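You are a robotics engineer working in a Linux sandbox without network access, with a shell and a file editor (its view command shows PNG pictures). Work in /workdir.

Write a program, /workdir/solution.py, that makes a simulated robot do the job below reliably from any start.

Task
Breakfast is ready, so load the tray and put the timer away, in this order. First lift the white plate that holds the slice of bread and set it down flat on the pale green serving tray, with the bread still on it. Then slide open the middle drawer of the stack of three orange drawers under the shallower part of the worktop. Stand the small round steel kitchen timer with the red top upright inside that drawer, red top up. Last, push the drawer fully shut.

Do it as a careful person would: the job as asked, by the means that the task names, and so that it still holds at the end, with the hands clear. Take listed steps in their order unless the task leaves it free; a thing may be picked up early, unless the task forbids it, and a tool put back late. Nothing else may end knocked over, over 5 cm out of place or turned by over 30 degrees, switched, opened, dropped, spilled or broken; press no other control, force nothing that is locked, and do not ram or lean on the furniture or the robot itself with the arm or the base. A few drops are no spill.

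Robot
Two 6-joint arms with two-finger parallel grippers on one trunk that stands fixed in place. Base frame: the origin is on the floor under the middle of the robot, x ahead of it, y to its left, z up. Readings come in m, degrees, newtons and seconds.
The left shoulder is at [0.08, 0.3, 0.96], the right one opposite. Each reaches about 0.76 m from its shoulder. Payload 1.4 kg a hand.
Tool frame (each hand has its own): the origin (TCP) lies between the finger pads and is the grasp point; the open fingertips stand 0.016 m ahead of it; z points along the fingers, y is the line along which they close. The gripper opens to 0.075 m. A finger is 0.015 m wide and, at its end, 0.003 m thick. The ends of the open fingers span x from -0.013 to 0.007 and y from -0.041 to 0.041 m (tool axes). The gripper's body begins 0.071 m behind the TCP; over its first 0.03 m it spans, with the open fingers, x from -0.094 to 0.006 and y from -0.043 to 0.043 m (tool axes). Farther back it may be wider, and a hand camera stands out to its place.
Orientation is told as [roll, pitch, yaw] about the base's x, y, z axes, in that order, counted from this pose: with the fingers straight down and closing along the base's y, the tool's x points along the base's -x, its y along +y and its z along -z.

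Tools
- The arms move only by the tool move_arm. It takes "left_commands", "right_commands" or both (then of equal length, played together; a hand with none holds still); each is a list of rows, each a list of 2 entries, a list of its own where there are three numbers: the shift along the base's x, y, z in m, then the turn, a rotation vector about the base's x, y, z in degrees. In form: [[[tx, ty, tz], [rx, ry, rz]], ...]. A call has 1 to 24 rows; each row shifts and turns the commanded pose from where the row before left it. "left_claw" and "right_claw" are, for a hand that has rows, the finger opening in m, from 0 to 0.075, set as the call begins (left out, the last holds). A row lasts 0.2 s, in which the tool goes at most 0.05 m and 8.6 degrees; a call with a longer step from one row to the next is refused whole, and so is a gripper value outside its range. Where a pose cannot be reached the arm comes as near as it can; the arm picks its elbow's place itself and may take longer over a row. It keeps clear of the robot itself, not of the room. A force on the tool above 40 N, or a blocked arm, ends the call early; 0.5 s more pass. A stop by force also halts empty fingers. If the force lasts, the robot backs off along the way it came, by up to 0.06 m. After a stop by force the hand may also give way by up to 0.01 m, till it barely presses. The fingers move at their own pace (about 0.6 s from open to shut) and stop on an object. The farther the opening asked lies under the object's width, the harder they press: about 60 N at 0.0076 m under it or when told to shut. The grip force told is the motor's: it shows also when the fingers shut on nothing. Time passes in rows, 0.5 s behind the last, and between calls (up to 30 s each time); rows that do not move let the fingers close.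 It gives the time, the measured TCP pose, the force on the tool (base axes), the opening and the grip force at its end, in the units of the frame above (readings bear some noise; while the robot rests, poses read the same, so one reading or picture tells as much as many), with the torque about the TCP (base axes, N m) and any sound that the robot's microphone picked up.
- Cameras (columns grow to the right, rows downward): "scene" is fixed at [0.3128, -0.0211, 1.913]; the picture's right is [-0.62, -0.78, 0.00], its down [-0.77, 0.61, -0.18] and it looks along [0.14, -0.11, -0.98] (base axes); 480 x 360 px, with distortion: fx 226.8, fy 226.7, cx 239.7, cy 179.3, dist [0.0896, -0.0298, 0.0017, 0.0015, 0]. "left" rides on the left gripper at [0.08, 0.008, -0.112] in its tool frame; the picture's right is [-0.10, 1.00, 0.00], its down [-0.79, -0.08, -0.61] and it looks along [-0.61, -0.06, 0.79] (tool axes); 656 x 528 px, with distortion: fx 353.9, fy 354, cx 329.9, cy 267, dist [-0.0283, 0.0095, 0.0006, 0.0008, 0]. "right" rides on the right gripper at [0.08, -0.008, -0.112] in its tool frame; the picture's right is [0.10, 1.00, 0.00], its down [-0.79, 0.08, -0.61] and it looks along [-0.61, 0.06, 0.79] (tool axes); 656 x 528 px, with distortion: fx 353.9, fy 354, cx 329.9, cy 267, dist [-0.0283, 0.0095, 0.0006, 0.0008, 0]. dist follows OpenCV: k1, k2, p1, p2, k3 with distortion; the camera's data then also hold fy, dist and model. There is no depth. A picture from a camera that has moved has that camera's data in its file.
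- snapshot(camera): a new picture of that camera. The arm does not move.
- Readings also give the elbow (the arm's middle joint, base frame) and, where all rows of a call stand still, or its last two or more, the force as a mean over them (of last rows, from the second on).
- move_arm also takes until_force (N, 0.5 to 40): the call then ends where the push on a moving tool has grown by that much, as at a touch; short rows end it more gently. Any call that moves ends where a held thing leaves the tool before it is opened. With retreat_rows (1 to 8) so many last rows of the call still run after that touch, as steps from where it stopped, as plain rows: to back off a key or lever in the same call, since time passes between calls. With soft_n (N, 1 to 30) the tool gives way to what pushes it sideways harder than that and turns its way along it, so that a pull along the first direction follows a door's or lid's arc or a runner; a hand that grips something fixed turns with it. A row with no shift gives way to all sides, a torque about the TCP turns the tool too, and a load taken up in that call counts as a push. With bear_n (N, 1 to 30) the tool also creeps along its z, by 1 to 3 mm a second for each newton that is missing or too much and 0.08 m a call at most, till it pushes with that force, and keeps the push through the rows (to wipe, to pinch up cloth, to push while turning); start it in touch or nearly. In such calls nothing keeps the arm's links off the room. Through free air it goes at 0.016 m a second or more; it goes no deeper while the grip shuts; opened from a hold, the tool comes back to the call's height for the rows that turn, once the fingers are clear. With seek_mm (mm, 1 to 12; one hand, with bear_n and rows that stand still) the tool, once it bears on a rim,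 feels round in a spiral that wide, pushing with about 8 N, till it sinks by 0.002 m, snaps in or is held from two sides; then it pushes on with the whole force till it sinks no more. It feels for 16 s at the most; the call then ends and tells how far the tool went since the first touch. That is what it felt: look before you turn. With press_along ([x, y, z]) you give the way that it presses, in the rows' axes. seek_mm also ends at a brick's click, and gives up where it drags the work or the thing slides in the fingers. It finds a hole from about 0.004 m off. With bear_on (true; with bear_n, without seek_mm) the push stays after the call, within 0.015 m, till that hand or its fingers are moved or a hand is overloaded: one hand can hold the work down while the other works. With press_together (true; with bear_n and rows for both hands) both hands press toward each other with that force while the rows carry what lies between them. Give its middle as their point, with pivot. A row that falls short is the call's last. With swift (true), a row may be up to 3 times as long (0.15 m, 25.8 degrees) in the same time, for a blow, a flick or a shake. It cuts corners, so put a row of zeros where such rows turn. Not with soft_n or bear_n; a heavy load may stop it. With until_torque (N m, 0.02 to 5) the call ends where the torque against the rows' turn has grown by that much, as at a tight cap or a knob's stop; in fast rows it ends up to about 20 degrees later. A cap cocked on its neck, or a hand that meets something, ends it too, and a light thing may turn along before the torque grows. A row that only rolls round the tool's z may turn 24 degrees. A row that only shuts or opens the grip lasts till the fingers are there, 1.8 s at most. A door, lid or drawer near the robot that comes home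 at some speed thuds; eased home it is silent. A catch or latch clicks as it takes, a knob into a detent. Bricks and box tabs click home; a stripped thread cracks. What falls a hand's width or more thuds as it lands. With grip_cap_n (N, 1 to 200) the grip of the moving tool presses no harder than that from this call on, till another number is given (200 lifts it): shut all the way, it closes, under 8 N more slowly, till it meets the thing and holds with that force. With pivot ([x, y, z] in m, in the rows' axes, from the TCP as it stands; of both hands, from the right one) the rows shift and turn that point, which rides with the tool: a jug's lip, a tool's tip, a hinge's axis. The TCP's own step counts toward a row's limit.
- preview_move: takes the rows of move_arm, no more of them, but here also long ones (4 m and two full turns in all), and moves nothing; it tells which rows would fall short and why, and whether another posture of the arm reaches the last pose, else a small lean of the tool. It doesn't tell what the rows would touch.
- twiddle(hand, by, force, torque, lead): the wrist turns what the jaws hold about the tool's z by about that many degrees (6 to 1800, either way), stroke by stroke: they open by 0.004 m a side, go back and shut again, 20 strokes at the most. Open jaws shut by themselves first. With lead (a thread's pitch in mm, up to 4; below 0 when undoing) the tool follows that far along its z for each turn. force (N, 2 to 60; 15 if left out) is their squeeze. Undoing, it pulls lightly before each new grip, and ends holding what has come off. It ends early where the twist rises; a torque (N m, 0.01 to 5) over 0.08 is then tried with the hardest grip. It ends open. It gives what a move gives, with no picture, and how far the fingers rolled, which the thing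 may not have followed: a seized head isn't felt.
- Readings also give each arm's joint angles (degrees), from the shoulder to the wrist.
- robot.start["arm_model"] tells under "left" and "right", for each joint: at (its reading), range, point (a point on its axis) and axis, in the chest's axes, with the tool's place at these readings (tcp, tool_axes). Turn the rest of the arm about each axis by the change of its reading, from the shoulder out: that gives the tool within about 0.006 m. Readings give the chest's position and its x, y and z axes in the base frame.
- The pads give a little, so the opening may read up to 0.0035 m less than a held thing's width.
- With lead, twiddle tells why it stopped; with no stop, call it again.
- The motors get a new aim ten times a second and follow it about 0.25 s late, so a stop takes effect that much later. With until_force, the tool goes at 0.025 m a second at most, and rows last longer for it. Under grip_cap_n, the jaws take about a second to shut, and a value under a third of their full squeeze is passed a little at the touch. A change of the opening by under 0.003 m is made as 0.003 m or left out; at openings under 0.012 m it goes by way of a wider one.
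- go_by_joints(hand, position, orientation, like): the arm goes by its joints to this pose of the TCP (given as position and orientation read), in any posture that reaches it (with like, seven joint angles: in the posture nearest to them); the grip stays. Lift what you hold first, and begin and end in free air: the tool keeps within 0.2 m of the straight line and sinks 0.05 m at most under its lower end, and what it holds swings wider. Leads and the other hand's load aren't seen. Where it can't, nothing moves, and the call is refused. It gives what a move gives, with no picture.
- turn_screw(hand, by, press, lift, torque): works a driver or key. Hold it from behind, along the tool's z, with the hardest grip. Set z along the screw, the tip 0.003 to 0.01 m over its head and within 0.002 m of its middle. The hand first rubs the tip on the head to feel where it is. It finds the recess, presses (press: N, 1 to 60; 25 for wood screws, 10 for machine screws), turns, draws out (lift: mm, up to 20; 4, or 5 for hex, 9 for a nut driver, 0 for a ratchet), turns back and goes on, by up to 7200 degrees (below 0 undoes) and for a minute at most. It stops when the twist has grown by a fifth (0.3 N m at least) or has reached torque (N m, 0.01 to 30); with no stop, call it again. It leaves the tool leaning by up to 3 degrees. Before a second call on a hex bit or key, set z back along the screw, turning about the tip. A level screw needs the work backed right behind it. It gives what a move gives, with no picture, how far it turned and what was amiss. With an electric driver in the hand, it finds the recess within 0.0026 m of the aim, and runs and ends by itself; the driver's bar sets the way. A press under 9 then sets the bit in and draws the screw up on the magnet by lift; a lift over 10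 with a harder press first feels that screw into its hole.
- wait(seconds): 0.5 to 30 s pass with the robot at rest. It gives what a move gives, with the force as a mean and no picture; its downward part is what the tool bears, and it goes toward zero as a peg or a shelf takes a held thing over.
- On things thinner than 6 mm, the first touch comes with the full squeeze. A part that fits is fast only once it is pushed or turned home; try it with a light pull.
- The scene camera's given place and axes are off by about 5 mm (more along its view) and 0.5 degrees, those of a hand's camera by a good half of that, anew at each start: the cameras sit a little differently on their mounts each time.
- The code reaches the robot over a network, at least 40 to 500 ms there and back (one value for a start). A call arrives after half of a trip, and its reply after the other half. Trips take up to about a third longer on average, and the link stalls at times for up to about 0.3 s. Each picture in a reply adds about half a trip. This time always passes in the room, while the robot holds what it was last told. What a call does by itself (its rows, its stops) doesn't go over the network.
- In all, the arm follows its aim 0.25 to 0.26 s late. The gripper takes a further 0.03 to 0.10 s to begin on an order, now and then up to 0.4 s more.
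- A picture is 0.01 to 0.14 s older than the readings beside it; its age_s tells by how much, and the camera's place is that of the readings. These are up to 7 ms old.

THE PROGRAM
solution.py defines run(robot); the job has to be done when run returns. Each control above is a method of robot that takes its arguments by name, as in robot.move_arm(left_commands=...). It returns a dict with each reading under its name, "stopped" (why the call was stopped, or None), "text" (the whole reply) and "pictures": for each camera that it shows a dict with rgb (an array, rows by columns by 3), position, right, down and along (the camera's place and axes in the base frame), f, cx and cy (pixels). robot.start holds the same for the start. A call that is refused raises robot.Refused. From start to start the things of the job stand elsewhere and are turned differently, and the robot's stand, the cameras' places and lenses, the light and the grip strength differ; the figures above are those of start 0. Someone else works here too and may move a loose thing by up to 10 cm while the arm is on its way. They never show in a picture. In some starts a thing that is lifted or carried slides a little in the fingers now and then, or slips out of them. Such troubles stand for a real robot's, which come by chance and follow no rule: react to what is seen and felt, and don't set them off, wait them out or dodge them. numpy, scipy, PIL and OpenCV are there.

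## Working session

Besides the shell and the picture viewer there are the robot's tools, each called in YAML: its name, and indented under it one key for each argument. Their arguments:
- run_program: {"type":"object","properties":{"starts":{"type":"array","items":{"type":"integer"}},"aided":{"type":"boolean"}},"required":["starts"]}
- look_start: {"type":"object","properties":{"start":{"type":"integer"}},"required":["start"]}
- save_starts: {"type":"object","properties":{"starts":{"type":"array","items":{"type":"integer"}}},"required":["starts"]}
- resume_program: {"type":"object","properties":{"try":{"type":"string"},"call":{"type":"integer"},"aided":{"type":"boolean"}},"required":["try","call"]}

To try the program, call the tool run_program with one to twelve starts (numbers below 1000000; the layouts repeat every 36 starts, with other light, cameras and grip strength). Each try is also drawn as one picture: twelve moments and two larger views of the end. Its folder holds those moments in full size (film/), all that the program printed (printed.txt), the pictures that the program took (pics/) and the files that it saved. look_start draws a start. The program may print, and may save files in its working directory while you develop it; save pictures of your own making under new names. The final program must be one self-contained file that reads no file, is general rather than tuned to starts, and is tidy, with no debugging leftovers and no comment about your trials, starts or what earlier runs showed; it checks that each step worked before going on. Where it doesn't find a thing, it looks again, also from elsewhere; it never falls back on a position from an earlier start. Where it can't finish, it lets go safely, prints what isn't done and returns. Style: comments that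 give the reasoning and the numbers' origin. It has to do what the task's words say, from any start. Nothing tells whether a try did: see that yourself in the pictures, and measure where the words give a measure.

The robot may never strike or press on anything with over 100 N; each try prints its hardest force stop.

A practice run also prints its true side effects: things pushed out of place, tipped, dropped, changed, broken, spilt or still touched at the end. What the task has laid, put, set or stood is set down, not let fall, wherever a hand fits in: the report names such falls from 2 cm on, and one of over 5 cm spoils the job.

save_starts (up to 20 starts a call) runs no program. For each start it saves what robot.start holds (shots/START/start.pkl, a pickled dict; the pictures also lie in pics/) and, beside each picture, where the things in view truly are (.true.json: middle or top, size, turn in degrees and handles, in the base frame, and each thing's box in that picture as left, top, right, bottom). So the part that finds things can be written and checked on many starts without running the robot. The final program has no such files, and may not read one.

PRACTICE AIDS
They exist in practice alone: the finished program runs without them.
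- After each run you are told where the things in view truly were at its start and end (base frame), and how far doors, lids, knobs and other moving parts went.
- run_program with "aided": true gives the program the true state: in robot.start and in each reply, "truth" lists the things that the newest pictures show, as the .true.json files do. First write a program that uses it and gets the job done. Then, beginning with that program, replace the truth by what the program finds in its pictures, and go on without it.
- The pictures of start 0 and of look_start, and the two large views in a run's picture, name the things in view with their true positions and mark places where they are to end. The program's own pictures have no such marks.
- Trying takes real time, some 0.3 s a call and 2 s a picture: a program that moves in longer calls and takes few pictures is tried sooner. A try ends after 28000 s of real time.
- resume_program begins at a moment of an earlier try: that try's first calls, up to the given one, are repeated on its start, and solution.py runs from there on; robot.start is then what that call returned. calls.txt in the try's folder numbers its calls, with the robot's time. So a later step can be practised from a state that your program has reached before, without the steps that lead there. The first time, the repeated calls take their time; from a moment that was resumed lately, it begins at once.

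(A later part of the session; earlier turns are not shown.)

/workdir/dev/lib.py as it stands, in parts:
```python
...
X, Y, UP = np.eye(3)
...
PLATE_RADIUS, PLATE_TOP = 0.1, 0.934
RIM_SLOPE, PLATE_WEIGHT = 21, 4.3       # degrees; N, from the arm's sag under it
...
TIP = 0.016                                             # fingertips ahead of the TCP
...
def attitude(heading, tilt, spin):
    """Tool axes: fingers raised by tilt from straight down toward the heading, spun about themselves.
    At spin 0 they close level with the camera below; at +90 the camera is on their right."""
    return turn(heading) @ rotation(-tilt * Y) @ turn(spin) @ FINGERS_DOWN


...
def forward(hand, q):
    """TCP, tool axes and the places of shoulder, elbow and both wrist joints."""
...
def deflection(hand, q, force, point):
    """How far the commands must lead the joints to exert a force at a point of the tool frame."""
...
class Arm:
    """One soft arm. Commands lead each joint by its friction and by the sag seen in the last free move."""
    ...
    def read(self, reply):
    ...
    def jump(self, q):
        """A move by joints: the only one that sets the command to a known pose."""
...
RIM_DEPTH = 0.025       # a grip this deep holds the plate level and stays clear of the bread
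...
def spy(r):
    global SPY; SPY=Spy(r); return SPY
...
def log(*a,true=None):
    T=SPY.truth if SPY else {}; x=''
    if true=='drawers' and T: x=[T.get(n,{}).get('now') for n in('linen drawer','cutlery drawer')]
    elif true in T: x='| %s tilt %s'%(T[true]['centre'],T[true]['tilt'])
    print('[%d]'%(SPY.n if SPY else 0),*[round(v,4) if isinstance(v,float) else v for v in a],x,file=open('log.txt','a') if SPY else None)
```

```bash
cd /workdir/dev; sed -n 1,330p p4_job.py
```

```text
# ---------------------------------------------------------------- the job

OPEN = 0.075
RIM_OPENING = 0.03      # lets the upper finger pass over the rim while the lower one skims the stone
RIM_DEPTH = 0.025       # a grip this deep holds the plate level and stays clear of the bread
# Radius, height and side step of the two looks at the rim; the step brings all of it into view.
RIM_VIEWS = (0.14, 0.065, 0.04), (0.125, 0.025, 0.035)
DRAWER_DRAG = 4.5       # N, from how far it bends the wrist: 9 mm a newton at the fingertip
HOOK_TILT = 62          # the steepest finger that reaches the back of the slit
TIMER_GRIP = 0.022      # above the foot: on the steel body, below the dial, the tips off the ground
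GRIP_TO_CAP = (CAP_HEIGHT - TIMER_GRIP) * UP
CARRY_HEIGHT = WORKTOP + TIMER_GRIP + 0.03


def parked(hand, yaw=80):
    """Folded, high and turned outward, the arm hides nothing of the worktop."""
    return np.array([yaw * SIDE[hand], -25, 125, 45, 0, 0.0])


class Job:
    def __init__(self, robot):
        self.robot = robot
        self.arms = {hand: Arm(robot, hand) for hand in SIDE}
        self.corner = self.heading = None       # the kitchen frame
        self.timer = self.tray = None
        self.taken = None                       # pose and load of the last grip
        self.opening = 0.0                      # how far the drawer is out
        self.face, self.top = FRONT, PANEL_TOP  # its shut front as the hand's readings have it

    # ------------------------------------------------------------ places and ways

    def at(self, x, y, z):
        """Kitchen frame to base frame."""
        return self.corner + turn(self.heading) @ (x, y, z)

    def local(self, point):
        return turn(-self.heading) @ (point - self.corner)

    def furniture(self):
        parts = [((0, -2, WORKTOP - SLAB), (1, 0, WORKTOP)), ((0.02, -2, 0), (1, -0.01, WORKTOP)),
                 ((STEP, 0, WORKTOP - SLAB), (1, 2, WORKTOP)), ((FRONT, 0, 0), (1, 2, WORKTOP)),
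                 ((0.45, -2, 0), (1, 2, 2))]    # kettle, tap and wall cabinets
        return TRUNK + [box(self.corner, self.heading, *part) for part in parts]

    def drawer(self):
        """Front and sides of the drawer as far as it is out."""
        face = FRONT - self.opening
        parts = [((face, MIDDLE - 0.21, 0.39), (face + PANEL, MIDDLE + 0.21, PANEL_TOP))]
        parts += [((face, y - 0.01, 0.43), (FRONT, y + 0.01, 0.66)) for y in (MIDDLE - 0.19, MIDDLE + 0.19)]
        return [box(self.corner, self.heading, *part) for part in parts]

    def things(self):
        a, b = TRAY_HALF
        boxes = [box(self.tray[:2], self.tray[2], (-a, -b, WORKTOP), (a, b, TRAY_TOP))]
        if self.timer is not None:
            boxes.append(box(self.timer, self.heading, (-0.03, -0.03, WORKTOP), (0.03, 0.03, WORKTOP + TIMER_HEIGHT)))
        return boxes

    def travel(self, arm, goal, claw=None):
        """Moves the empty hand to a set of joint angles, by way of another one if that is safer."""
        boxes = self.furniture() + self.drawer() + self.things()

        def tightest(a, b):
            return min(clearance(arm.hand, q, boxes, tips=True) for q in np.linspace(a, b, 14))

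        needed = min(0.05, tightest(arm.q, arm.q), tightest(goal, goal)) - 0.005
        random = np.random.default_rng(0)
        detours = np.clip((arm.q + goal) / 2 + random.normal(size=(300, 6)) * (30, 35, 30, 30, 15, 15),
                          LOWEST + 10, HIGHEST - 10)
        for via in [goal, *sorted(detours, key=lambda q: np.linalg.norm(q - arm.q) + np.linalg.norm(q - goal))]:
            if tightest(arm.q, via) >= needed and tightest(via, goal) >= needed:
                break
        else:
            raise Unfinished('no free way for the %s arm' % arm.hand)
        log('travel', arm.hand, goal.round(), 'direct' if via is goal else via.round())  #D
        for q in ([] if via is goal else [via]) + [goal]:
            if not arm.follow(arm.arc(q, 0.045), claw=claw):
                raise Unfinished('the %s arm met something on its way' % arm.hand)

    @staticmethod
    def is_parked(arm):
        return np.abs(arm.q - parked(arm.hand)).max() < 5

    def park(self, arm):
        if not self.is_parked(arm):
            self.travel(arm, parked(arm.hand))

    def carry(self, arm, pose, load):
        """Moves the loaded hand to a pose. False if the thing slipped out of it."""
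        for _ in range(3):
            arrived = arm.settle(*pose, within=0.006, **load)
            if arrived or not arm.holds():
                return arm.holds()
        raise Unfinished('the loaded hand met something on its way')

    def back_off(self, arm):
        """Over the worktop, draws the fingers back along themselves and lifts the hand; then parks it."""
        if arm.position[2] > WORKTOP - 0.05:
            arm.go(arm.position - 0.04 * arm.axes[:, 2], step=0.012, free=False)
            arm.go(arm.position + max(0, WORKTOP + 0.14 - arm.position[2]) * UP)
        self.park(arm)

    def give_up(self):
        """Puts what a hand still holds back where it was taken, and clears the hands."""
        for arm in self.arms.values():
            if arm.holds():
                position, axes, load = self.taken
                for point in (np.append(arm.position[:2], position[2] + 0.035), position + 0.035 * UP, position):
                    arm.go(point, axes, free=False, **load)
                arm.go(position - 0.004 * UP, axes, step=0.002, free=False)
                arm.grip(min(OPEN, arm.width + 0.012))
            if self.tray is not None and not self.is_parked(arm):
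                self.back_off(arm)

    # ------------------------------------------------------------ looking

    def look(self, camera):
        return self.robot.snapshot(camera=camera)['pictures'][camera]

    def views(self):
        """The scene camera twice, then each hand's camera across the worktop from high up."""
        yield self.look('scene')
        yield self.look('scene')
        for arm in self.arms.values():
            for yaw in (30, 0, -30):
                arm.jump(parked(arm.hand, yaw) + (0, 20, -30, 25, 0, 0))
                yield self.look(arm.hand)
            arm.jump(parked(arm.hand))

    def locate(self, name, finder, enough):
        """Looks till the finder's outline is at least that complete."""
        for pic in self.views():
            found, quality = finder(pic)
            log('locate', name, found, round(quality, 2))  #D
            if quality >= enough:
                for arm in self.arms.values():
                    if not self.is_parked(arm):
                        arm.jump(parked(arm.hand))
                return found
        raise Unfinished('the %s was not found' % name)

    def see_tray(self, pic):
        stone = np.array([self.at(x, y, WORKTOP) for x in np.linspace(0.17, 0.45, 8) for y in np.linspace(-0.25, 0.25, 8)])
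        pose, quality = find_tray(pic, stone, self.at(0.22, -0.45, 0), 0.3)
        pose[2] = self.heading + (pose[2] - self.heading + 90) % 180 - 90
        return pose, quality

    def see_plate(self, pic):
        return find_plate(pic, self.at(0.22, -0.25, 0), 0.5)

    def see_timer(self, pic):
        return find_timer(pic, self.at(0.2, -0.1, 0), 0.5, WORKTOP)

    def survey(self):
        # Straight up is free wherever the hands start; from there they pass over all that is near.
        for arm in self.arms.values():
            arm.go(arm.position + 0.16 * UP, attitude(0, 25, 0))
            arm.jump(parked(arm.hand))
        pose = self.locate('worktop', find_worktop, 0.6)
        self.corner, self.heading = np.append(pose[:2], 0), pose[2]

    # ------------------------------------------------------------ the plate

    def load_tray(self):
        for _ in range(5):
            plate = self.locate('plate', self.see_plate, 0.55)
            self.tray = self.locate('tray', self.see_tray, 0.35)
            self.timer = self.locate('timer', self.see_timer, 0.4)
            # Flat on the tray's floor, the plate's rim stays within the tray's rim.
            offset = turn(-self.tray[2])[:2, :2] @ (plate - self.tray[:2])
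            log('plate in tray', offset)  #D
            if np.all(np.abs(offset) < np.array(TRAY_HALF) - PLATE_RADIUS):
                return
            arm, heading, spin = self.plan_plate(plate)
            grasp = self.take_plate(arm, plate, heading, spin)
            if grasp is not None:
                self.deliver_plate(arm, heading, spin, *grasp)
            self.back_off(arm)
        raise Unfinished('the plate did not get onto the tray')

    @staticmethod
    def rim_pose(centre, heading, spin, radius=PLATE_RADIUS - RIM_DEPTH, height=-0.0155, aside=0.0):
        """The pose that has the lower fingertip at that radius, that height from the rim's top and
        that far toward the camera's side."""
        axes = attitude(heading, 90 - RIM_SLOPE - 2, spin)
        tip = np.array([-aside, np.sign(spin) * (RIM_OPENING / 2 + 0.003), TIP])
        return centre - radius * turn(heading) @ X + height * UP - axes @ tip, axes

    def tray_spot(self):
        """A little beyond the tray's middle, so that the low gripper body comes down inside its rim."""
        return np.append(self.tray[:2], PLATE_TOP) + 0.035 * turn(self.tray[2]) @ X

    def tray_heading(self, heading):
        """Toward the tray's length, as far as that goes without turning the bread much."""
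        return heading + np.clip(self.tray[2] - heading, -18, 18)

    def plan_plate(self, plate):
        centre = np.append(plate, PLATE_TOP)
        boxes = TRUNK + self.things()

        def worth(choice):
            hand, heading, spin = choice
            low = [self.rim_pose(centre, heading, spin, *place) for place in ((0.075,), (0.12,), RIM_VIEWS[-1])]
            carried = [self.rim_pose(centre + t * (self.tray_spot() - centre) + 0.06 * UP,
                                     heading + t * (self.tray_heading(heading) - heading), spin) for t in (0, 0.3, 1)]
            return (min(room(hand, low, boxes, RIM_OPENING), room(hand, carried, TRUNK + self.things()[1:], 0))
                    - 0.0002 * abs(heading - self.tray[2]))

        hand, heading, spin = best = max(itertools.product(SIDE, self.heading + np.arange(-90, 61, 5), (90, -90)), key=worth)
        log('plan plate', best, worth(best))  #D
        if worth(best) < -0.02:
            raise Unfinished("the plate's rim is out of reach")
        return self.arms[hand], heading, spin

    def take_plate(self, arm, plate, heading, spin):
        """Pinches the rim. Gives the hand's turn error and the scene camera's place error, or None."""
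        seen = np.append(plate, PLATE_TOP)
        self.travel(arm, inverse(arm.hand, *self.rim_pose(seen, heading, spin, 0.17, 0.12)), claw=RIM_OPENING)
        centre, twist = seen, np.eye(3)
        # The readings were seen up to 33 mm off, mostly in height.
        for view, span in zip(RIM_VIEWS, (0.036, 0.012)):
            position, axes = self.rim_pose(centre, heading, spin, *view)
            arm.go(position, twist @ axes)
            found, normal, quality = find_rim(self.look(arm.hand), arm.position + twist @ (centre - arm.position), span)
            log('rim', found, normal, round(quality, 2), true='side plate')  #D
            if quality < 0.35 or self.disturbed(plate):
                return None
            # The plate lies level, so a tilt in the picture is the error of the hand's reading.
            twist = rotation(np.degrees(np.cross(UP, normal)))
            centre = arm.position + twist.T @ (found - arm.position)
            log('   centre', centre)  #D
        position, axes = self.rim_pose(centre, heading, spin, 0.118, 0.005)
        arm.go(position, twist @ axes)
        arm.settle(self.rim_pose(centre, heading, spin, 0.118)[0], twist @ axes, step=0.01)
        position, axes = self.rim_pose(centre, heading, spin)
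        arm.go(position, twist @ axes, step=0.01, free=False)
        log('in', (arm.position - position) * 1000, true='side plate')  #D
        arm.grip(0.0)
        log('grip', arm.width, arm.position, true='side plate')  #D
        # The rim reads 4 mm thick well inside the pads, and about 1 mm when only its edge is caught.
        if not 0.0034 < arm.width < 0.01:
            arm.grip(RIM_OPENING)
            return None
        return axes.T @ twist @ axes, centre - seen

    def disturbed(self, plate):
        """Whether the plate or the timer beside it is now plainly somewhere else."""
        pic = self.look('scene')
        sightings = (*self.see_plate(pic), plate, 0.55), (*self.see_timer(pic), self.timer, 0.4)
        log('   scene', sightings)  #D
        return any(quality > enough and np.linalg.norm(now - before) > 0.02 for now, quality, before, enough in sightings)

    def deliver_plate(self, arm, heading, spin, twist, error):
        reach = PLATE_RADIUS - RIM_DEPTH + TIP * np.cos(np.radians(RIM_SLOPE))

        def pose(centre, heading, lift, dip=0):
            """The pose that holds the plate that far above the worktop, its far side dipped."""
            axes = attitude(heading, 90 - RIM_SLOPE - dip, spin) @ twist
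            return centre - reach * turn(heading) @ X + (lift - 0.004) * UP, axes

        unloaded = arm.sag
        start = arm.position + reach * turn(heading) @ X
        start[2] = PLATE_TOP + error[2]
        load = dict(force=PLATE_WEIGHT * UP, at=attitude(0, 90 - RIM_SLOPE, spin).T @ (reach * X), step=0.012)
        self.taken = arm.position, arm.axes, load
        # The arm first takes up the weight, which needs a lead of some 4 cm. Then 35 mm up clears
        # the tray's 19 mm rim.
        arm.go(*pose(start, heading, 0.006), free=False, **load)
        held = self.carry(arm, pose(start, heading, 0.035), load)
        log('lifted', arm.width, arm.position, arm.sag, true='side plate')  #D
        spot = None
        for _ in range(4):
            # The tray is looked at before and after the way there, as it may be moved meanwhile.
            tray, quality = self.see_tray(self.look('scene'))
            log('   tray', tray, round(quality, 2))  #D
            moved = quality > 0.4 and np.linalg.norm(tray[:2] - self.tray[:2]) > 0.025
            if not held or spot is not None and not moved:
                break
            self.tray = tray if moved else self.tray
            spot = self.tray_spot() + error
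            held = self.carry(arm, pose(spot, self.tray_heading(heading), 0.035), load)
            log('over', arm.width, arm.position, true='side plate')  #D
        floor = TRAY_FLOOR - WORKTOP
        if held:
            arm.go(*pose(spot, self.tray_heading(heading), floor + 0.004, 1.5), free=False, **load)
            log('low', arm.width, arm.position, true='side plate')  #D
        # Without the lead for its weight the arm hands the plate over to the tray.
        arm.sag = unloaded
        if arm.holds():
            arm.go(*pose(spot, self.tray_heading(heading), floor - 0.002, 1.5), step=0.002, free=False)
            log('down', arm.width, arm.position, true='side plate')  #D
            arm.grip(0.014)
            log('open', arm.width, arm.position, true='side plate')  #D

    # ------------------------------------------------------------ the drawer

    def hook_tip(self):
        """The open hand's upper fingertip, in the tool frame."""
        return np.array([0, -np.sign(self.hook[2]) * OPEN / 2, TIP])

    def hook_pose(self, x, z, tilt):
        """The pose that has that fingertip at kitchen x and z."""
        _, y, spin = self.hook
        axes = attitude(self.heading, tilt, spin)
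        return self.at(x, y, z) - axes @ self.hook_tip(), axes

    def fingertip(self, arm):
        """Kitchen place of that fingertip."""
        return self.local(arm.point(self.hook_tip()))

    def plan_drawer(self):
        """Chooses the hand and the place on the front, then how far it can pull and with what tilt."""
        boxes = self.furniture()

        def worth(hook):
            self.hook = hook
            poses = [self.hook_pose(FRONT - out, z, tilt)
                     for out, z, tilt in ((0.04, 0.69, HOOK_TILT), (0.0, 0.66, HOOK_TILT), (0.04, 0.66, 25), (0.12, 0.655, 15))]
            return room(hook[0], poses, boxes) - 0.02 * abs(hook[1] - MIDDLE) - 0.001 * (hook[2] == 90)

        self.hook = max(itertools.product(SIDE, MIDDLE + np.arange(-0.12, 0.13, 0.04), (90, -90)), key=worth)
        log('plan drawer', self.hook, worth(self.hook))  #D
        if worth(self.hook) > 0:
            for out, tilt in itertools.product((0.37, 0.35, 0.33, 0.31, 0.29), (20, 10, 0, -10)):
                if room(self.hook[0], [self.hook_pose(FRONT + PANEL - out - shy, z, tilt)
                                       for shy, z in ((0, 0.655), (0, 0.74))], boxes) > 0.025:
                    self.pull, self.pull_tilt = out, tilt
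                    log('pull', out, tilt)  #D
                    return
        raise Unfinished('the drawer is out of reach')
```

```bash
cd /workdir/dev; sed -n 331,800p p4_job.py; cat dbg.py build.sh sm.sh ed.py
```

```text
    def touch_front(self, arm, expected):
        """Feels for the drawer's face 2 cm under its top edge; gives its kitchen x."""
        arm.settle(*self.hook_pose(expected - 0.03, PANEL_TOP - 0.022, HOOK_TILT), within=0.004)
        if not arm.feel(turn(self.heading) @ X, 0.075):
            raise Unfinished("the drawer's front is not where it was seen")
        x = self.fingertip(arm)[0]
        log('front', self.fingertip(arm), robot_force(arm), true='drawers')  #D
        arm.go(*self.hook_pose(x - 0.015, PANEL_TOP - 0.022, HOOK_TILT), free=False)
        return x

    def open_drawer(self):
        self.plan_drawer()
        arm = self.arms[self.hook[0]]
        self.travel(arm, inverse(arm.hand, *self.hook_pose(FRONT - 0.07, PANEL_TOP, HOOK_TILT)), claw=OPEN)
        self.face = front = self.touch_front(arm, FRONT)
        # The readings are some millimetres off, so the slit is also tried higher and lower.
        for _ in range(5):
            top = self.top
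            if not any(self.pry(arm, front, top + rise) for rise in (0, 0.01, -0.01, 0.02, -0.02, 0.005, -0.005)):
                break
            if self.draw_out(arm):
                return
            # The finger slipped off somewhere: sweep the drawer to where it can be felt for.
            self.push_in(arm)
            front = self.touch_front(arm, self.face - 0.03)
        raise Unfinished('the finger got no hold on the drawer')

    def pry(self, arm, front, top):
        """Slides a finger into the slit and steepens it. Its back bears on the drawer above and
        keeps that shut, while its tip drags the front out by a centimetre. That makes room for
        a second stroke, in which the tip goes down behind the front."""
        arm.go(*self.hook_pose(front - 0.03, top + GAP / 2 + 0.004, HOOK_TILT))
        arm.settle(*self.hook_pose(front - 0.008, top + GAP / 2 + 0.002, HOOK_TILT), step=0.01)
        arm.feel(turn(self.heading) @ (0.96, 0, -0.28), 0.042)
        x, _, z = self.fingertip(arm)
        log('slit', self.fingertip(arm), x - front, robot_force(arm), true='drawers')  #D
        if x - front < 0.6 * PANEL:
            arm.go(*self.hook_pose(front - 0.02, z + 0.004, HOOK_TILT), free=False)
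            return False
        press = dict(force=-3 * UP, at=self.hook_tip(), free=False, step=0.006)
        arm.go(*self.hook_pose(x - 0.001, z - 0.002, HOOK_TILT), **press)
        self.top = self.fingertip(arm)[2]
        log('top', self.fingertip(arm), robot_force(arm), true='drawers')  #D
        for ahead, down, tilt in ((-0.002, 0.002, 45), (-0.004, 0.002, 58), (0.004, 0.008, 58), (0.002, 0.012, 45),
                                  (-0.012, 0.014, 50), (-0.07, 0.018, 45)):
            arm.go(*self.hook_pose(x + ahead, self.top - down, tilt), **press)
            log('lever', tilt, self.fingertip(arm), robot_force(arm), true='drawers')  #D
        return True

    def slide(self, arm, x, tilt, step):
        """Moves the finger to kitchen x, 2 cm below the front's top."""
        arm.go(*self.hook_pose(x, self.top - 0.022, tilt), step=step, free=False)

    def draw_out(self, arm):
        # So flat a finger holds only while pressed down. Now there is room to let go of the front,
        # stand the finger up and reach well down behind it.
        x, _, z = self.fingertip(arm)
        arm.go(*self.hook_pose(x + 0.01, z, 27), free=False, step=0.015)
        log('stood', self.fingertip(arm), robot_force(arm), true='drawers')  #D
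        self.slide(arm, x + 0.01, 25, 0.006)
        log('deep', self.fingertip(arm), robot_force(arm), true='drawers')  #D
        # The runners' drag would bend the wrist and lift the finger out. So the commands lead by
        # that drag, which is corrected from the lag, and press down a little.
        drag = DRAWER_DRAG
        for out, tilt in ((0.14, 15), (self.pull - 0.04, self.pull_tilt), (self.pull, self.pull_tilt)):
            x = self.face + PANEL - out
            arm.go(*self.hook_pose(x, self.top - 0.025, tilt), force=turn(self.heading) @ (-drag, 0, -1.5),
                   at=self.hook_tip(), free=False, step=0.015)
            log('out', self.fingertip(arm), x, drag, robot_force(arm), true='drawers')  #D
            drag = np.clip(drag + (self.fingertip(arm)[0] - x) / 0.009, 0, 12)
        # Centred on the front and shut lightly, the fingers tell whether it came along, and how far.
        arm.go(arm.position + (OPEN - PANEL) / 2 * turn(self.heading) @ X, free=False)
        arm.grip(PANEL - 0.006)
        thickness = arm.width
        self.opening = self.face + PANEL / 2 - self.local(arm.position)[0]
        log('squeeze', thickness, arm.squeeze, self.opening, true='drawers')  #D
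        arm.grip(OPEN)
        arm.go(arm.position + 0.07 * UP, free=False)
        self.park(arm)
        return thickness > PANEL - 0.003

    def push_in(self, arm):
        """Pushes the drawer to 3 cm from shut, slowly, so that what stands in it stays put."""
        # Far out there is no room between the front and the robot, so the open hand first takes
        # the front between its fingers from above and pushes with the outer one.
        x = self.face - self.opening + (PANEL + OPEN) / 2
        self.travel(arm, inverse(arm.hand, *self.hook_pose(x, self.top + 0.08, self.pull_tilt)), claw=OPEN)
        arm.settle(*self.hook_pose(x, self.top + 0.025, self.pull_tilt), within=0.004)
        self.slide(arm, x, self.pull_tilt, 0.01)
        self.slide(arm, self.face - 0.14 + OPEN, 15, 0.01)
        log('half shut', self.fingertip(arm), true='drawers')  #D
        front = self.fingertip(arm)[0] - OPEN
        arm.go(arm.position - 0.015 * turn(self.heading) @ X, free=False)
        arm.go(arm.position + 0.07 * UP)
        arm.go(*self.hook_pose(front - 0.04, self.top + 0.05, 35))
        self.slide(arm, front - 0.04, 35, 0.02)
        log('before', self.fingertip(arm), true='drawers')  #D
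        self.slide(arm, self.face - 0.1, 55, 0.008)
        self.slide(arm, self.face - 0.025, HOOK_TILT, 0.008)
        log('pushed', self.fingertip(arm), true='drawers')  #D
        self.opening = 0.0

    def shut_drawer(self):
        arm = self.arms[self.hook[0]]
        self.push_in(arm)
        # The arm gives about 1 mm a newton here, so aiming past the face is a light push.
        for beyond in (0.008, 0.016, 0.024):
            self.slide(arm, self.face + beyond, HOOK_TILT, 0.001)
            log('home', self.fingertip(arm), robot_force(arm), true='drawers')  #D
            self.slide(arm, self.face - 0.02, HOOK_TILT, 0.01)
            shut = self.touch_front(arm, self.face) > self.face - 0.002
            if shut:
                break
        arm.go(*self.hook_pose(self.face - 0.07, PANEL_TOP, HOOK_TILT))
        self.park(arm)
        if not shut:
            raise Unfinished('the drawer does not go home')

    # ------------------------------------------------------------ the timer

    def plan_timer(self, spots):
        """Gives the room left, the hand, the tilt, the headings for taking and putting, and one of
        the spots. The timer stays upright only if it is set down with the tilt it was taken with;
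        past 50 degrees the hand's camera would reach the ground."""
        def best_heading(hand, tilt, foot):
            boxes = TRUNK + self.things()[:1] if foot[2] == WORKTOP else self.furniture() + self.drawer()
            way = [np.append(foot[:2], z) for z in np.linspace(foot[2] + TIMER_GRIP, CARRY_HEIGHT, 2 if foot[2] == WORKTOP else 6)]
            radial = bearing(foot - shoulder(hand))
            return max((room(hand, [(point, attitude(radial + aside, tilt, 0)) for point in way], boxes)
                        - 0.0001 * abs(aside), radial + aside) for aside in range(-60, 61, 15))

        plans = []
        for hand, tilt in itertools.product(SIDE, range(26, 51, 4)):
            taking, heading = best_heading(hand, tilt, np.append(self.timer, WORKTOP))
            for i, spot in enumerate(spots if taking > -0.05 else spots[:1]):
                putting, inward = best_heading(hand, tilt, spot)
                plans.append((min(taking, putting) + 0.1 * (taking + putting) - 0.0004 * tilt - 0.0005 * i,
                              taking, putting, hand, tilt, heading, inward, spot))
        return max(plans, key=lambda plan: plan[0])[1:]

    def take_timer(self, arm, axes):
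        """Steers the open hand round the timer by its camera (6 mm to spare a side) and grips."""
        grasp = np.append(self.timer, WORKTOP + TIMER_GRIP)
        self.travel(arm, inverse(arm.hand, grasp - 0.1 * axes[:, 2] + 0.05 * UP, axes), claw=OPEN)
        for back, span in ((0.1, 0.045), (0.07, 0.018), (0.04, 0.015)):
            arm.settle(grasp - back * axes[:, 2], axes, within=0.004, step=0.015)
            cap = find_cap(self.look(arm.hand), grasp + GRIP_TO_CAP, span)
            log('cap', cap, arm.position, arm.q[2], true='kitchen timer')  #D
            if cap is None:
                return False
            grasp = cap - GRIP_TO_CAP
        arm.go(grasp, axes, step=0.01, free=False)
        log('round', (arm.position - grasp) * 1000, arm.q[2], true='kitchen timer')  #D
        arm.grip(0.0)
        log('grip', arm.width, arm.position, true='kitchen timer')  #D
        if abs(arm.width - 2 * TIMER_RADIUS) < 0.006:
            return True
        arm.grip(OPEN)
        return False

    def stand_timer(self, arm, spot, axes):
        """Carries the held timer to a spot and sets it down. True if it is seen upright there."""
        load = dict(force=TIMER_WEIGHT * UP, at=(0, 0, 0), step=0.02)
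        hover = spot + (TIMER_GRIP + 0.025) * UP
        self.taken = arm.position, arm.axes, load
        lifted = arm.position + 0.03 * UP
        for pose in ((lifted, arm.axes), (np.append(spot[:2], lifted[2]), axes), (hover, axes)):
            if not self.carry(arm, pose, load):
                return False
            log('carry', arm.width, arm.position, arm.sag, true='kitchen timer')  #D
        if not arm.feel(-UP, 0.06, **load):
            raise Unfinished('the timer found nothing to stand on')
        log('floor', arm.position, true='kitchen timer')  #D
        stand = arm.position
        arm.go(stand - 0.002 * UP, axes, free=False)
        arm.grip(OPEN)
        log('let go', arm.position, true='kitchen timer')  #D
        arm.go(stand - 0.02 * axes[:, 2] + 0.07 * UP, axes, step=0.012, free=False)
        cap = find_cap(self.look(arm.hand), stand + GRIP_TO_CAP, 0.02)
        log('cap', cap, true='kitchen timer')  #D
        arm.go(np.append(spot[:2], max(0.8, arm.position[2])), axes)
        return cap is not None

    def stow_timer(self):
        inside = [self.at(x, MIDDLE + y, DRAWER_FLOOR) for y in (0, 0.05, -0.05) for x in (0.04, 0.07, 0.01)]
        relay = self.at(0.05, -0.05, WORKTOP)
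        for _ in range(6):
            self.timer = self.locate('timer', self.see_timer, 0.4)
            plan = self.plan_timer(inside)
            # Only the worktop's corner is sure to be in reach of the hand that reaches the drawer.
            if min(plan[:2]) < 0.005 and np.linalg.norm(self.timer - relay[:2]) > 0.025:
                plan = self.plan_timer([relay])
            log('plan timer', plan)  #D
            taking, putting, hand, tilt, heading, inward, spot = plan
            # The pads are long enough for a grip that falls 2 cm short of the lifted pose.
            if taking < -0.045 or putting < -0.01:
                raise Unfinished('the timer is out of reach')
            arm = self.arms[hand]
            stands = self.take_timer(arm, attitude(heading, tilt, 0)) and self.stand_timer(arm, spot, attitude(inward, tilt, 0))
            self.back_off(arm)
            if stands and spot is not relay:
                log('in drawer', find_timer(self.look('scene'), spot, 0.1, DRAWER_FLOOR))  #D
                return
        raise Unfinished('the timer did not get into the drawer')


def run(robot):
    robot = spy(robot)  #D
    job = Job(robot)
    steps = [('plate on the tray', job.load_tray), ('drawer open', job.open_drawer),
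             ('timer in the drawer', job.stow_timer), ('drawer shut', job.shut_drawer)]
    try:
        job.survey()
        while steps:
            steps[0][1]()
            del steps[0]
    except (Unfinished, robot.Refused) as trouble:
        print('Not done: %s (%s).' % (', '.join(name for name, _ in steps), trouble))
        try:
            job.give_up()
        except (Unfinished, robot.Refused) as trouble:
            print('The hands could not be cleared (%s).' % trouble)




# ======== dev only
import pickle
class Spy:
    def __init__(s,r): s.r=r; s.start=r.start; s.Refused=r.Refused; s.last=r.start; s.n=0; s.truth={}; s.take(r.start); s.pics=[]
    def take(s,x):
        for t in x.get('truth') or []: s.truth[t['name']+('T' if 'top' in t else '')]=t
    def __getattr__(s,k):
        f=getattr(s.r,k)
        def g(**a):
            x=f(**a); s.n+=1; s.take(x)
            if 't' in x: s.last=x
            if k=='snapshot':
                p=dict(x['pictures'][a['camera']]); p.pop('rgb'); s.pics.append((s.n,a['camera'],p,{k:v for k,v in s.last.items() if k not in('pictures','text','truth','arm_model')},dict(s.truth))); pickle.dump(s.pics,open('pics.pkl','wb'))
            if k!='snapshot':
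                with open('trace.txt','a') as fh:
                    for h in SIDE:
                        if a.get(h+'_commands') or a.get('hand')==h:
                            print(s.n,k,h,len(a.get(h+'_commands',[])),'t',x['t'],'p',x[h+'_position'],'q',x[h+'_joint angles'],'F',x[h+'_wrist_force'],'w',x[h+'_width'],file=fh)
            if x.get('stopped'): log('STOP',x['stopped'][:130])
            for l in x['text'].split('\n'):
                if 'sound' in l or 'short' in l or 'thud' in l or 'heard' in l: log('TXT',l[:150])
            return x
        return g
np.set_printoptions(precision=4,suppress=True,linewidth=200,legacy='1.25')
SPY=None
def spy(r):
    global SPY; SPY=Spy(r); return SPY
def robot_force(arm): return SPY.last[arm.hand+'_wrist_force']
def log(*a,true=None):
    T=SPY.truth if SPY else {}; x=''
    if true=='drawers' and T: x=[T.get(n,{}).get('now') for n in('linen drawer','cutlery drawer')]
    elif true in T: x='| %s tilt %s'%(T[true]['centre'],T[true]['tilt'])
    print('[%d]'%(SPY.n if SPY else 0),*[round(v,4) if isinstance(v,float) else v for v in a],x,file=open('log.txt','a') if SPY else None)
cd /workdir/dev
cat p0_head.py p1_arm.py p2_see.py p3_plan.py p4_job.py dbg.py > lib.py
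if [ "$1" = final ]; then cat p0_head.py p1_arm.py p2_see.py p3_plan.py p4_job.py | grep -v '#D$' > ../solution.py; else cat lib.py $1 > ../solution.py; fi
python3 -m py_compile ../solution.py
# sm.sh run pattern
for d in /workdir/runs/$1_*; do echo "== $(basename $d)"; grep -E "$2" $d/log.txt | cut -c1-${3:-140}; done
def sub(f,a,b,cnt=1):
    s=open(f).read(); assert a in s,(f,a); open(f,'w').write(s.replace(a,b,cnt))
```

```bash
cd /workdir/runs; ls | tail -20; cat 028_start1009/log.txt | cut -c1-220; echo; cat 028_start1009/trace.txt | tail -22 | cut -c1-220
```

```text
022_start2
022_start4
023_start0
024_start0
025_start0
026_start0
026_start20
026_start4
027_start1009
027_start1010
027_start1011
027_start1032
027_start1039
027_start4
028_start1009
028_start1010
028_start1013
028_start1021
028_start1032
028_start1043
[5] locate worktop [ 0.4509  0.2745 -0.4689] 1.0 
[6] locate plate [0.649  0.1267] 0.85 
[7] locate tray [ 0.6848 -0.1699 -0.3727] 0.7 
[8] locate timer [0.4941 0.2296] 0.67 
[8] plate in tray [-0.0377  0.2963] 
[8] plan plate ('right', 19.531125637895624, 90) 0.028 
[8] travel right [ 54.  24.  86.   8. -31. -75.] direct 
[12] rim [0.6481 0.1448 0.9711] [-0.0588 -0.0747  0.9955] 0.68 | [0.65, 0.14, 0.924] tilt 0
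[13]    scene ((array([0.6491, 0.1268]), 0.8467138, array([0.649 , 0.1267]), 0.55), (array([0.494 , 0.2294]), 0.6615366, array([0.4941, 0.2296]), 0.4)) 
[13]    centre [0.6447 0.1405 0.9561] 
[15] rim [0.6438 0.1478 0.97  ] [-0.056  -0.0839  0.9949] 0.73 | [0.65, 0.14, 0.924] tilt 0
[16]    scene ((array([0.6494, 0.1264]), 0.8481806, array([0.649 , 0.1267]), 0.55), (array([0.4939, 0.2296]), 0.66548705, array([0.4941, 0.2296]), 0.4)) 
[16]    centre [0.6416 0.1444 0.9569] 
[20] in [ 1.2642 -2.992  -1.6099] | [0.651, 0.14, 0.924] tilt 0
[21] grip 0.0043 [0.564  0.1144 0.9565] | [0.654, 0.143, 0.926] tilt 2
[22] STOP stopped in row 4 (right hand): the arm was blocked; the commanded pose is now the measured one 
[23] STOP stopped in row 5 (right hand): the arm was blocked; the commanded pose is now the measured one 
[24] STOP stopped in row 4 (right hand): the arm was blocked; the commanded pose is now the measured one 
[25] STOP stopped in row 3 (right hand): the arm was blocked; the commanded pose is now the measured one 
[26] STOP stopped in row 4 (right hand): the arm was blocked; the commanded pose is now the measured one 
[33] travel right [-80. -25. 125.  45.   0.   0.] direct 

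10 move_arm right 7 t 23.1 p [0.48, 0.0708, 1.0775] q [54.1, 24.0, 0.0, 85.9, 6.8, 121.3, -75.8] F [-2.8, -4.7, 0.3] w 0.03
11 move_arm right 5 t 24.8 p [0.5254, 0.0364, 1.0215] q [46.9, 27.2, 0.0, 94.4, -6.4, 115.1, -78.4] F [-0.1, 1.2, 1.7] w 0.03
14 move_arm right 4 t 30.0 p [0.5304, 0.0645, 1.004] q [48.7, 33.0, 0.0, 92.8, -14.7, 116.4, -77.1] F [-2.8, -4.2, 0.1] w 0.03
17 move_arm right 4 t 32.9 p [0.5231, 0.1035, 0.9857] q [52.3, 39.8, 0.0, 86.7, -15.9, 119.6, -75.7] F [-3.3, -5.2, 0.6] w 0.03
18 move_arm right 5 t 34.6 p [0.5236, 0.1006, 0.9628] q [52.1, 41.7, 0.0, 88.5, -18.8, 119.9, -75.2] F [0.9, 1.1, 0.2] w 0.03
19 move_arm right 3 t 35.9 p [0.5223, 0.1029, 0.964] q [52.3, 41.6, 0.0, 88.1, -17.8, 119.8, -75.9] F [-0.5, -0.6, -1.7] w 0.03
20 move_arm right 7 t 38.0 p [0.5649, 0.1138, 0.9626] q [49.4, 49.6, 0.0, 74.2, -12.7, 117.4, -76.7] F [-8.5, -8.8, -0.2] w 0.03
21 move_arm right 3 t 39.5 p [0.564, 0.1144, 0.9565] q [49.3, 49.8, 0.0, 74.2, -11.5, 116.6, -76.5] F [-3.9, -3.9, -0.4] w 0.0043
22 move_arm right 4 t 41.5 p [0.5626, 0.115, 0.9526] q [49.5, 50.0, 0.0, 77.2, -17.7, 116.7, -76.9] F [-0.6, -1.4, 0.3] w 0.0043
23 move_arm right 5 t 43.8 p [0.5632, 0.1133, 0.9685] q [49.5, 48.7, 0.0, 74.4, -11.5, 117.3, -78.3] F [1.1, 0.6, -1.5] w 0.0043
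24 move_arm right 4 t 45.8 p [0.5683, 0.1181, 0.9809] q [49.5, 49.3, 0.0, 72.7, -13.8, 117.7, -77.8] F [0.3, 0.7, -2.3] w 0.0043
25 move_arm right 3 t 47.6 p [0.5654, 0.1173, 0.9777] q [49.5, 48.7, 0.0, 73.3, -12.2, 116.9, -77.3] F [-0.4, 0.0, -0.9] w 0.0043
26 move_arm right 4 t 49.6 p [0.571, 0.1219, 0.9947] q [49.3, 49.4, 0.0, 66.7, -4.8, 116.5, -76.4] F [1.0, 0.5, -1.1] w 0.0043
27 move_arm right 3 t 51.0 p [0.573, 0.1213, 1.0303] q [49.4, 47.2, 0.0, 68.1, -11.0, 117.5, -77.6] F [8.8, 9.2, -3.5] w 0.0043
28 move_arm right 9 t 53.6 p [0.5722, 0.121, 0.9964] q [49.4, 49.2, 0.0, 72.6, -17.7, 117.4, -77.4] F [-2.4, -2.0, -3.2] w 0.0043
29 move_arm right 24 t 59.1 p [0.5644, 0.1168, 0.9549] q [49.4, 50.2, 0.0, 75.6, -15.9, 116.4, -76.3] F [1.7, 2.4, -1.5] w 0.0043
30 move_arm right 1 t 60.1 p [0.5639, 0.1173, 0.9544] q [49.5, 50.2, 0.0, 75.7, -16.0, 116.4, -76.3] F [-0.8, -1.1, -0.7] w 0.0043
31 move_arm right 3 t 61.6 p [0.5654, 0.1175, 0.959] q [49.4, 50.2, 0.0, 75.4, -16.5, 116.6, -76.6] F [2.5, 3.1, -3.0] w 0.0165
32 move_arm right 6 t 63.5 p [0.5355, 0.1059, 0.9992] q [51.4, 41.1, 0.0, 87.1, -25.0, 119.3, -76.2] F [4.0, 4.7, -1.1] w 0.0165
33 move_arm right 4 t 65.0 p [0.5408, 0.1098, 1.0842] q [51.3, 37.0, 0.0, 79.4, -20.2, 119.6, -76.5] F [-1.5, -1.3, -3.1] w 0.0165
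34 move_arm right 24 t 70.5 p [0.4241, -0.532, 1.0575] q [-22.5, 0.4, 0.0, 102.7, 25.3, 109.6, -27.8] F [1.7, -0.9, 0.2] w 0.0165
35 move_arm right 11 t 73.5 p [0.1079, -0.5263, 1.0118] q [-73.3, -24.9, 0.0, 118.6, 58.5, 98.9, 9.1] F [-0.1, -2.5, 3.6] w 0.0165
```

```bash
cd /workdir/runs; cat 028_start1021/log.txt | cut -c1-200; ls 028_start1021; head -30 028_start1021/calls.txt | cut -c1-200
```

```text
[5] locate worktop [ 0.4994 -0.0618 -0.5907] 0.87 
[6] locate plate [ 0.6994 -0.2119] 0.79 
[7] locate tray [ 0.7114 -0.5354 12.3709] 0.84 
[8] locate timer [ 0.5477 -0.1128] 0.71 
[8] plate in tray [0.0576 0.3186] 
[8] plan plate ('right', 19.40927059468756, 90) 0.0278 
[8] travel right [  4.  -5. 120.  -2.  14. -96.] direct 
[12] rim [ 0.7147 -0.2046  0.9131] [0.0352 0.009  0.9993] 0.73 | [0.7, -0.21, 0.924] tilt 0
[13]    scene ((array([ 0.7006, -0.2117]), 0.80419946, array([ 0.6994, -0.2119]), 0.55), (array([ 0.5481, -0.1135]), 0.71254814, array([ 0.5477, -0.1128]), 0.4)) 
[13]    centre [ 0.7183 -0.2036  0.919 ] 
[15] rim [ 0.7133 -0.2026  0.9161] [0.0412 0.0179 0.999 ] 0.77 | [0.7, -0.21, 0.924] tilt 0
[16]    scene ((array([ 0.6994, -0.2119]), 0.78879577, array([ 0.6994, -0.2119]), 0.55), (array([ 0.5481, -0.1135]), 0.712636, array([ 0.5477, -0.1128]), 0.4)) 
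[16]    centre [ 0.7154 -0.2017  0.9219] 
[22] in [-1.2464 -1.3226 -4.4463] | [0.701, -0.21, 0.924] tilt 0
[23] grip 0.0047 [ 0.6342 -0.2307  0.9209] | [0.704, -0.208, 0.927] tilt 4
[26] lifted 0.0047 [ 0.6337 -0.2353  0.952 ] [0.1425 0.3167 0.1508 0.9362 0.2211 0.2365] | [0.702, -0.209, 0.96] tilt 3
[27]    tray [ 0.709  -0.5353 12.2125] 0.84 
[29] over 0.0047 [ 0.6729 -0.5349  0.955 ] | [0.744, -0.519, 0.962] tilt 3
[30]    tray [ 0.7098 -0.5348 11.6223] 0.74 
[31] low 0.0047 [ 0.6756 -0.5355  0.9258] | [0.746, -0.523, 0.931] tilt 4
[32] down 0.0047 [ 0.6737 -0.5389  0.9216] | [0.746, -0.524, 0.93] tilt 3
[33] open 0.0146 [ 0.6736 -0.5391  0.9218] | [0.746, -0.524, 0.927] tilt 0
[35] travel right [-80. -25. 125.  45.   0.   0.] direct 
[37] locate plate [ 0.7437 -0.5257] 0.98 
[38] locate tray [ 0.7088 -0.5353 12.2961] 0.87 
[39] locate timer [ 0.5482 -0.1134] 0.71 
[39] plate in tray [0.0361 0.0019] 
[39] plan drawer ('left', 0.24900000000000003, -90) 0.0344 
[39] pull 0.37 10 
[39] travel left [-23.  78. 103. -61.  20.  79.] [ 31.  37. 120. -14.   1.  35.] 
[56] front [0.18   0.251  0.6544] [-11.6, 0.5, 7.8] [-0.0, 0.0]
[67] slit [0.1805 0.2464 0.6915] 0.0005 [-15.5, 0.7, 7.9] [0.0, -0.0]
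[76] slit [0.1803 0.2496 0.6983] 0.0002 [-17.1, 2.0, 10.1] [0.0, -0.0]
[94] slit [0.2015 0.2479 0.6743] 0.0215 [-17.1, 2.1, 11.3] [0.0, -0.0]
[95] top [0.1997 0.2489 0.6709] [2.3, -1.1, -0.2] [0.0001, -0.0]
[96] lever 45 [0.1928 0.2493 0.6683] [-8.8, -0.9, 4.0] [0.0093, -0.0]
[97] lever 58 [0.1967 0.2496 0.6668] [-2.9, 0.3, 6.1] [0.0097, -0.0]
[98] lever 58 [0.1995 0.2494 0.6654] [-17.7, 1.2, 12.9] [0.0097, -0.0]
[99] lever 45 [0.1956 0.2501 0.6644] [-16.8, 1.2, 9.1] [0.0115, -0.0]
[100] lever 50 [0.1945 0.2482 0.6639] [3.1, -0.7, 4.6] [0.0132, -0.0]
[101] lever 45 [0.1432 0.2468 0.6657] [6.1, -0.9, -1.5] [0.0606, -0.0]
[102] stood [0.1546 0.2511 0.6665] [-9.4, 3.6, 4.8] [0.0608, -0.0]
[103] deep [0.1551 0.2486 0.6523] [-2.5, 0.4, 2.4] [0.0608, -0.0]
[104] out [0.0548 0.2494 0.645 ] 0.061 4.5 [6.3, -0.9, -0.5] [0.1422, -0.0]
[105] out [-0.1305  0.2516  0.6466] -0.129 3.8099 [3.7, 0.7, -0.2] [0.3269, -0.0]
[106] out [-0.1708  0.2538  0.6468] -0.169 3.6366 [5.4, -1.0, -3.5] [0.366, -0.0]
[108] squeeze 0.0333 52.5 0.3747 [0.3659, -0.0]
[110] travel left [ 80. -25. 125.  45.   0.   0.] direct 
[112] locate timer [ 0.5476 -0.113 ] 0.71 
[112] plan timer (0.028651977647467835, 0.037, 'left', 50, -40.25934426197116, -43.21600146525503, array([0.5419, 0.1868, 0.452 ])) 
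[112] travel left [-40.  32.  59.  39.   0.  -0.] direct 
[117] cap [ 0.548  -0.1064  0.9498] [ 0.4875 -0.0653  0.9994] 72.8474 | [0.545, -0.11, 0.931] tilt 0
[120] cap [ 0.5508 -0.1082  0.9542] [ 0.506  -0.0724  0.9564] 74.3048 | [0.545, -0.11, 0.931] tilt 0
[122] cap [ 0.5588 -0.1131  0.9574] [ 0.5286 -0.0854  0.9446] 64.9155 | [0.545, -0.11, 0.931] tilt 0
[123] round [-1.545  -3.03    0.2634] 46.8923 | [0.545, -0.11, 0.931] tilt 0
[124] grip 0.0595 [ 0.5577 -0.1157  0.922 ] | [0.542, -0.114, 0.931] tilt 0
[126] carry 0.0595 [ 0.557  -0.1163  0.9527] [-0.0702 -0.9171 -0.639  -0.6073 -0.4412  0.0865] | [0.541, -0.115, 0.96] tilt 0
[127] carry 0.0593 [0.5423 0.1868 0.9578] [-0.1511 -0.1304 -0.9567 -0.0541 -0.2485  0.3296] | [0.528, 0.193, 0.969] tilt 3
[129] carry 0.0593 [0.5444 0.1857 0.4979] [-0.1511 -0.5666  0.0641 -0.5495 -0.4091  0.1011] | [0.532, 0.196, 0.513] tilt 3
[145] floor [0.5511 0.1849 0.4572] | [0.538, 0.193, 0.472] tilt 4
[147] let go [0.5511 0.1838 0.4561] | [0.538, 0.193, 0.47] tilt 0
[149] cap [0.5365 0.1896 0.4874] | [0.538, 0.193, 0.47] tilt 0
[150] travel left [ 80. -25. 125.  45.   0.   0.] direct 
[152] in drawer (array([0.5423, 0.1877]), 0.852493) 
[152] travel left [-34.  22. 137.  13.   6.  57.] direct 
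[157] half shut [0.0874 0.2549 0.6337] [0.1554, -0.0]
[161] before [-0.0254  0.2476  0.65  ] [0.155, -0.0]
[163] pushed [0.1491 0.2483 0.6428] [0.0298, -0.0]
[165] home [0.1798 0.2485 0.6415] [-13.3, 1.7, 8.5] [-0.0, -0.0]
[180] front [0.1805 0.2476 0.6604] [-11.6, 0.5, 5.4] [-0.0, -0.0]
[182] travel left [ 80. -25. 125.  45.   0.   0.] [ 32.  37. 120. -14.   1.  36.] 
calls.txt
film
film.png
log.txt
pics
pics.pkl
printed.txt
solution.py
trace.txt
1 2.4 s move_arm
2 4.4 s go_by_joints
3 6.9 s move_arm
4 9.0 s go_by_joints
5 9.3 s snapshot
6 13.7 s snapshot
7 14.9 s snapshot
8 16.4 s snapshot
9 23.1 s move_arm
10 26.4 s move_arm
11 28.4 s move_arm
12 28.8 s snapshot
13 31.8 s snapshot
14 34.6 s move_arm
15 35.1 s snapshot
16 36.1 s snapshot
17 38.7 s move_arm
18 40.4 s move_arm
19 41.9 s move_arm
20 43.5 s move_arm
21 45.0 s move_arm
22 47.4 s move_arm
23 49.2 s move_arm
24 51.0 s move_arm
25 52.7 s move_arm
26 54.3 s move_arm
27 54.7 s snapshot
28 61.5 s move_arm
29 63.3 s move_arm
30 63.7 s snapshot
```

```bash
cd /workdir/dev; cat e7.py | head -40; cat > e8.py <<'EOF'

def run(robot):
    robot = spy(robot)
    arm = Arm(robot, 'right')
    arm.jump(arm.q) if False else None
    p0, a0 = arm.position, arm.axes
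    reach = PLATE_RADIUS - RIM_DEPTH + TIP * np.cos(np.radians(RIM_SLOPE))
    at = attitude(0, 90 - RIM_SLOPE, 90).T @ (reach * X)
    log('start', arm.position, arm.q, true='side plate')
    # keep the true command unknown: just add leads as relative rows
    base = arm.q.copy()
    prev = forward('right', base)[:2]
    for k in np.arange(0.5, 6.1, 0.5):
        q = base + deflection('right', base, k * UP, at)
        p, a, _ = forward('right', q)
        row = [(p - prev[0]).tolist(), Rotation.from_matrix(a @ prev[1].T).as_rotvec(degrees=True).tolist()]
        prev = p, a
        r = robot.move_arm(right_commands=[row, [[0,0,0],[0,0,0]], [[0,0,0],[0,0,0]]])
        arm.read(r)
        log(k, 'lead', (p - arm.position), np.linalg.norm(p - arm.position), 'ang', np.linalg.norm(Rotation.from_matrix(a @ arm.axes.T).as_rotvec(degrees=True)), arm.position, q - arm.q, true='side plate')
        if arm.stopped: break
EOF
bash build.sh e8.py
```

```text
def run(robot):
    robot=Spy(robot); a=Arm(robot,'right'); l=Arm(robot,'left'); log=[]
    def st(s,want=None):
        t=robot.truth['side plate']; b=robot.truth['slice of bread']
        print(s,a.position,'' if want is None else ((a.position-want)*1000).round(),'pitch %.1f'%np.degrees(np.arcsin(-a.axes[2,2])),'w',a.width,a.squeeze,'|',t['centre'],t['tilt'],'br',((np.array(b['centre'])-t['centre'])*1000).round(),'sag',a.sag.round(1))
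    def snap(c):
        import pickle
        log.append((c,a.position,a.axes,a.width,dict(robot.truth),robot.snapshot(camera=c)['pictures'][c])); pickle.dump(log,open('log.pkl','wb'))
    for m in (a,l):
        m.go(m.position+0.15*UP,attitude(0,25,0))
        m.jump(np.array([80*SIDE[m.hand],-25,125,45,0,0.]))
    snap('scene')
    c=np.array(robot.truth['side plate']['centre']); tray=np.array(robot.truth['serving trayT']['top'])
    az=25; beta=23; w=0.03
    R=attitude(az,90-beta,90); d=turn(az)@X; low=np.array([0,w/2+0.003,TIP])
    def tcp(r,z): return np.append(c[:2]-r*d[:2],z)-R@low
    p=tcp(0.135,0.975)
    a.follow(a.arc(inverse('right',p+0.06*UP-0.05*d,R),0.04),claw=w)
    a.go(p,R); snap('right')
    p=tcp(0.12,0.935); a.go(p,R); st('low',p); snap('right')
    p=tcp(0.12,0.903); a.go(p,R,free=False); z=a.point(low)[2]; print('TOUCH',z)
    p=tcp(0.12,z+0.004); a.settle(p,R,step=0.01); st('rise',p)
    p=tcp(0.074,z+0.004); a.go(p,R,step=0.01,free=False); st('in',p); snap('right')
    a.go(a.position,R,claw=0.0,free=False); st('shut')
    p=a.position.copy(); F=dict(force=3*UP,at=(0,-0.03,0.08))
    for dz,b in ((0.02,23),(0.04,20),(0.04,17),(0.04,14)):
        R=attitude(az,90-b,90); a.go(p+dz*UP,R,step=0.01,**F); st('lift',p+dz*UP)
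    snap('right'); snap('scene')
    az=0; R=attitude(az,90-17,90); d=turn(az)@X
    p=np.append(tray[:2]-0.135*d[:2],p[2]+0.04)
    a.go(p,R,step=0.015,**F); st('over',p)
    for i in range(4):
        p=p-0.016*UP; a.go(p,R,step=0.01,free=False,**F); st('down',p)
    a.go(a.position,R,step=0.01,free=False); st('unload')
    snap('right')
    a.go(a.position,claw=0.02,free=False); st('open')
    a.go(a.position-0.04*a.axes[:,2],step=0.01,free=False); st('back')
    a.go(a.position+0.05*UP); st('up')
```

resume_program:
  try: "028_start1009"
  call: 21
  aided: true

```text
start 1009: the program ran to its end; ended at 51 s after 8 calls; force stops 0; side effects: toast plate is still touched; picture: runs/029_start1009/film.png
truly, at the start (base frame, m): side plate middle [0.65, 0.14, 0.924], turned -90.0 degrees; serving tray top [0.689, -0.156, 0.917], turned -178.0 degrees; linen drawer middle [0.813, 0.542, 0.535], slid to 0.0 (shut 0.0, open 0.4); dial middle [0.495, 0.24, 0.962], turned to 0.0 degrees (shut 0.0, open 355.0); serving tray middle [0.689, -0.156, 0.923], turned -179.0 degrees; tea drawer middle [0.657, -0.49, 0.767], slid to 0.0 (shut 0.0, open 0.4); slice of bread middle [0.649, 0.14, 0.927]; saucer middle [0.57, -0.65, 0.924], turned -90.0 degrees; tea bag middle [0.57, -0.65, 0.924], turned -90.0 degrees; tea bag middle [0.57, -0.65, 0.932], turned -65.0 degrees; utensil drawer middle [0.657, 0.017, 0.767], slid to 0.0 (shut 0.0, open 0.4)
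truly, at the end (base frame, m): side plate middle [0.655, 0.145, 0.925], turned -89.0 degrees; serving tray top [0.689, -0.156, 0.917], turned -178.0 degrees; linen drawer middle [0.813, 0.542, 0.535], slid to 0.0 (shut 0.0, open 0.4); kitchen timer middle [0.495, 0.24, 0.931], turned -90.0 degrees; slice of bread middle [0.655, 0.145, 0.928]; dial middle [0.495, 0.24, 0.962], turned to 0.0 degrees (shut 0.0, open 355.0); utensil drawer middle [0.657, 0.017, 0.767], slid to 0.0 (shut 0.0, open 0.4); serving tray middle [0.689, -0.156, 0.923], turned -179.0 degrees; kettle switch middle [0.903, -0.137, 0.952], turned to 0.0 degrees (shut 0.0, open 14.0)
truly, parts that move: linen drawer slides from 0 (shut) to 400 (open) mm: 0 at the start, 0 to 0 on the way, 0 at the end; dial turns from 0 (shut) to 355 (open) degrees: 0 at the start, 0 to 0 on the way, 0 at the end; tea drawer slides from 0 (shut) to 400 (open) mm: 0 at the start, 0 to 0 on the way, 0 at the end; utensil drawer slides from 0 (shut) to 400 (open) mm: 0 at the start, 0 to 0 on the way, 0 at the end; kettle switch turns from 0 (shut) to 14 (open) degrees: 0 at the start, 0 to 0 on the way, 0 at the end
```

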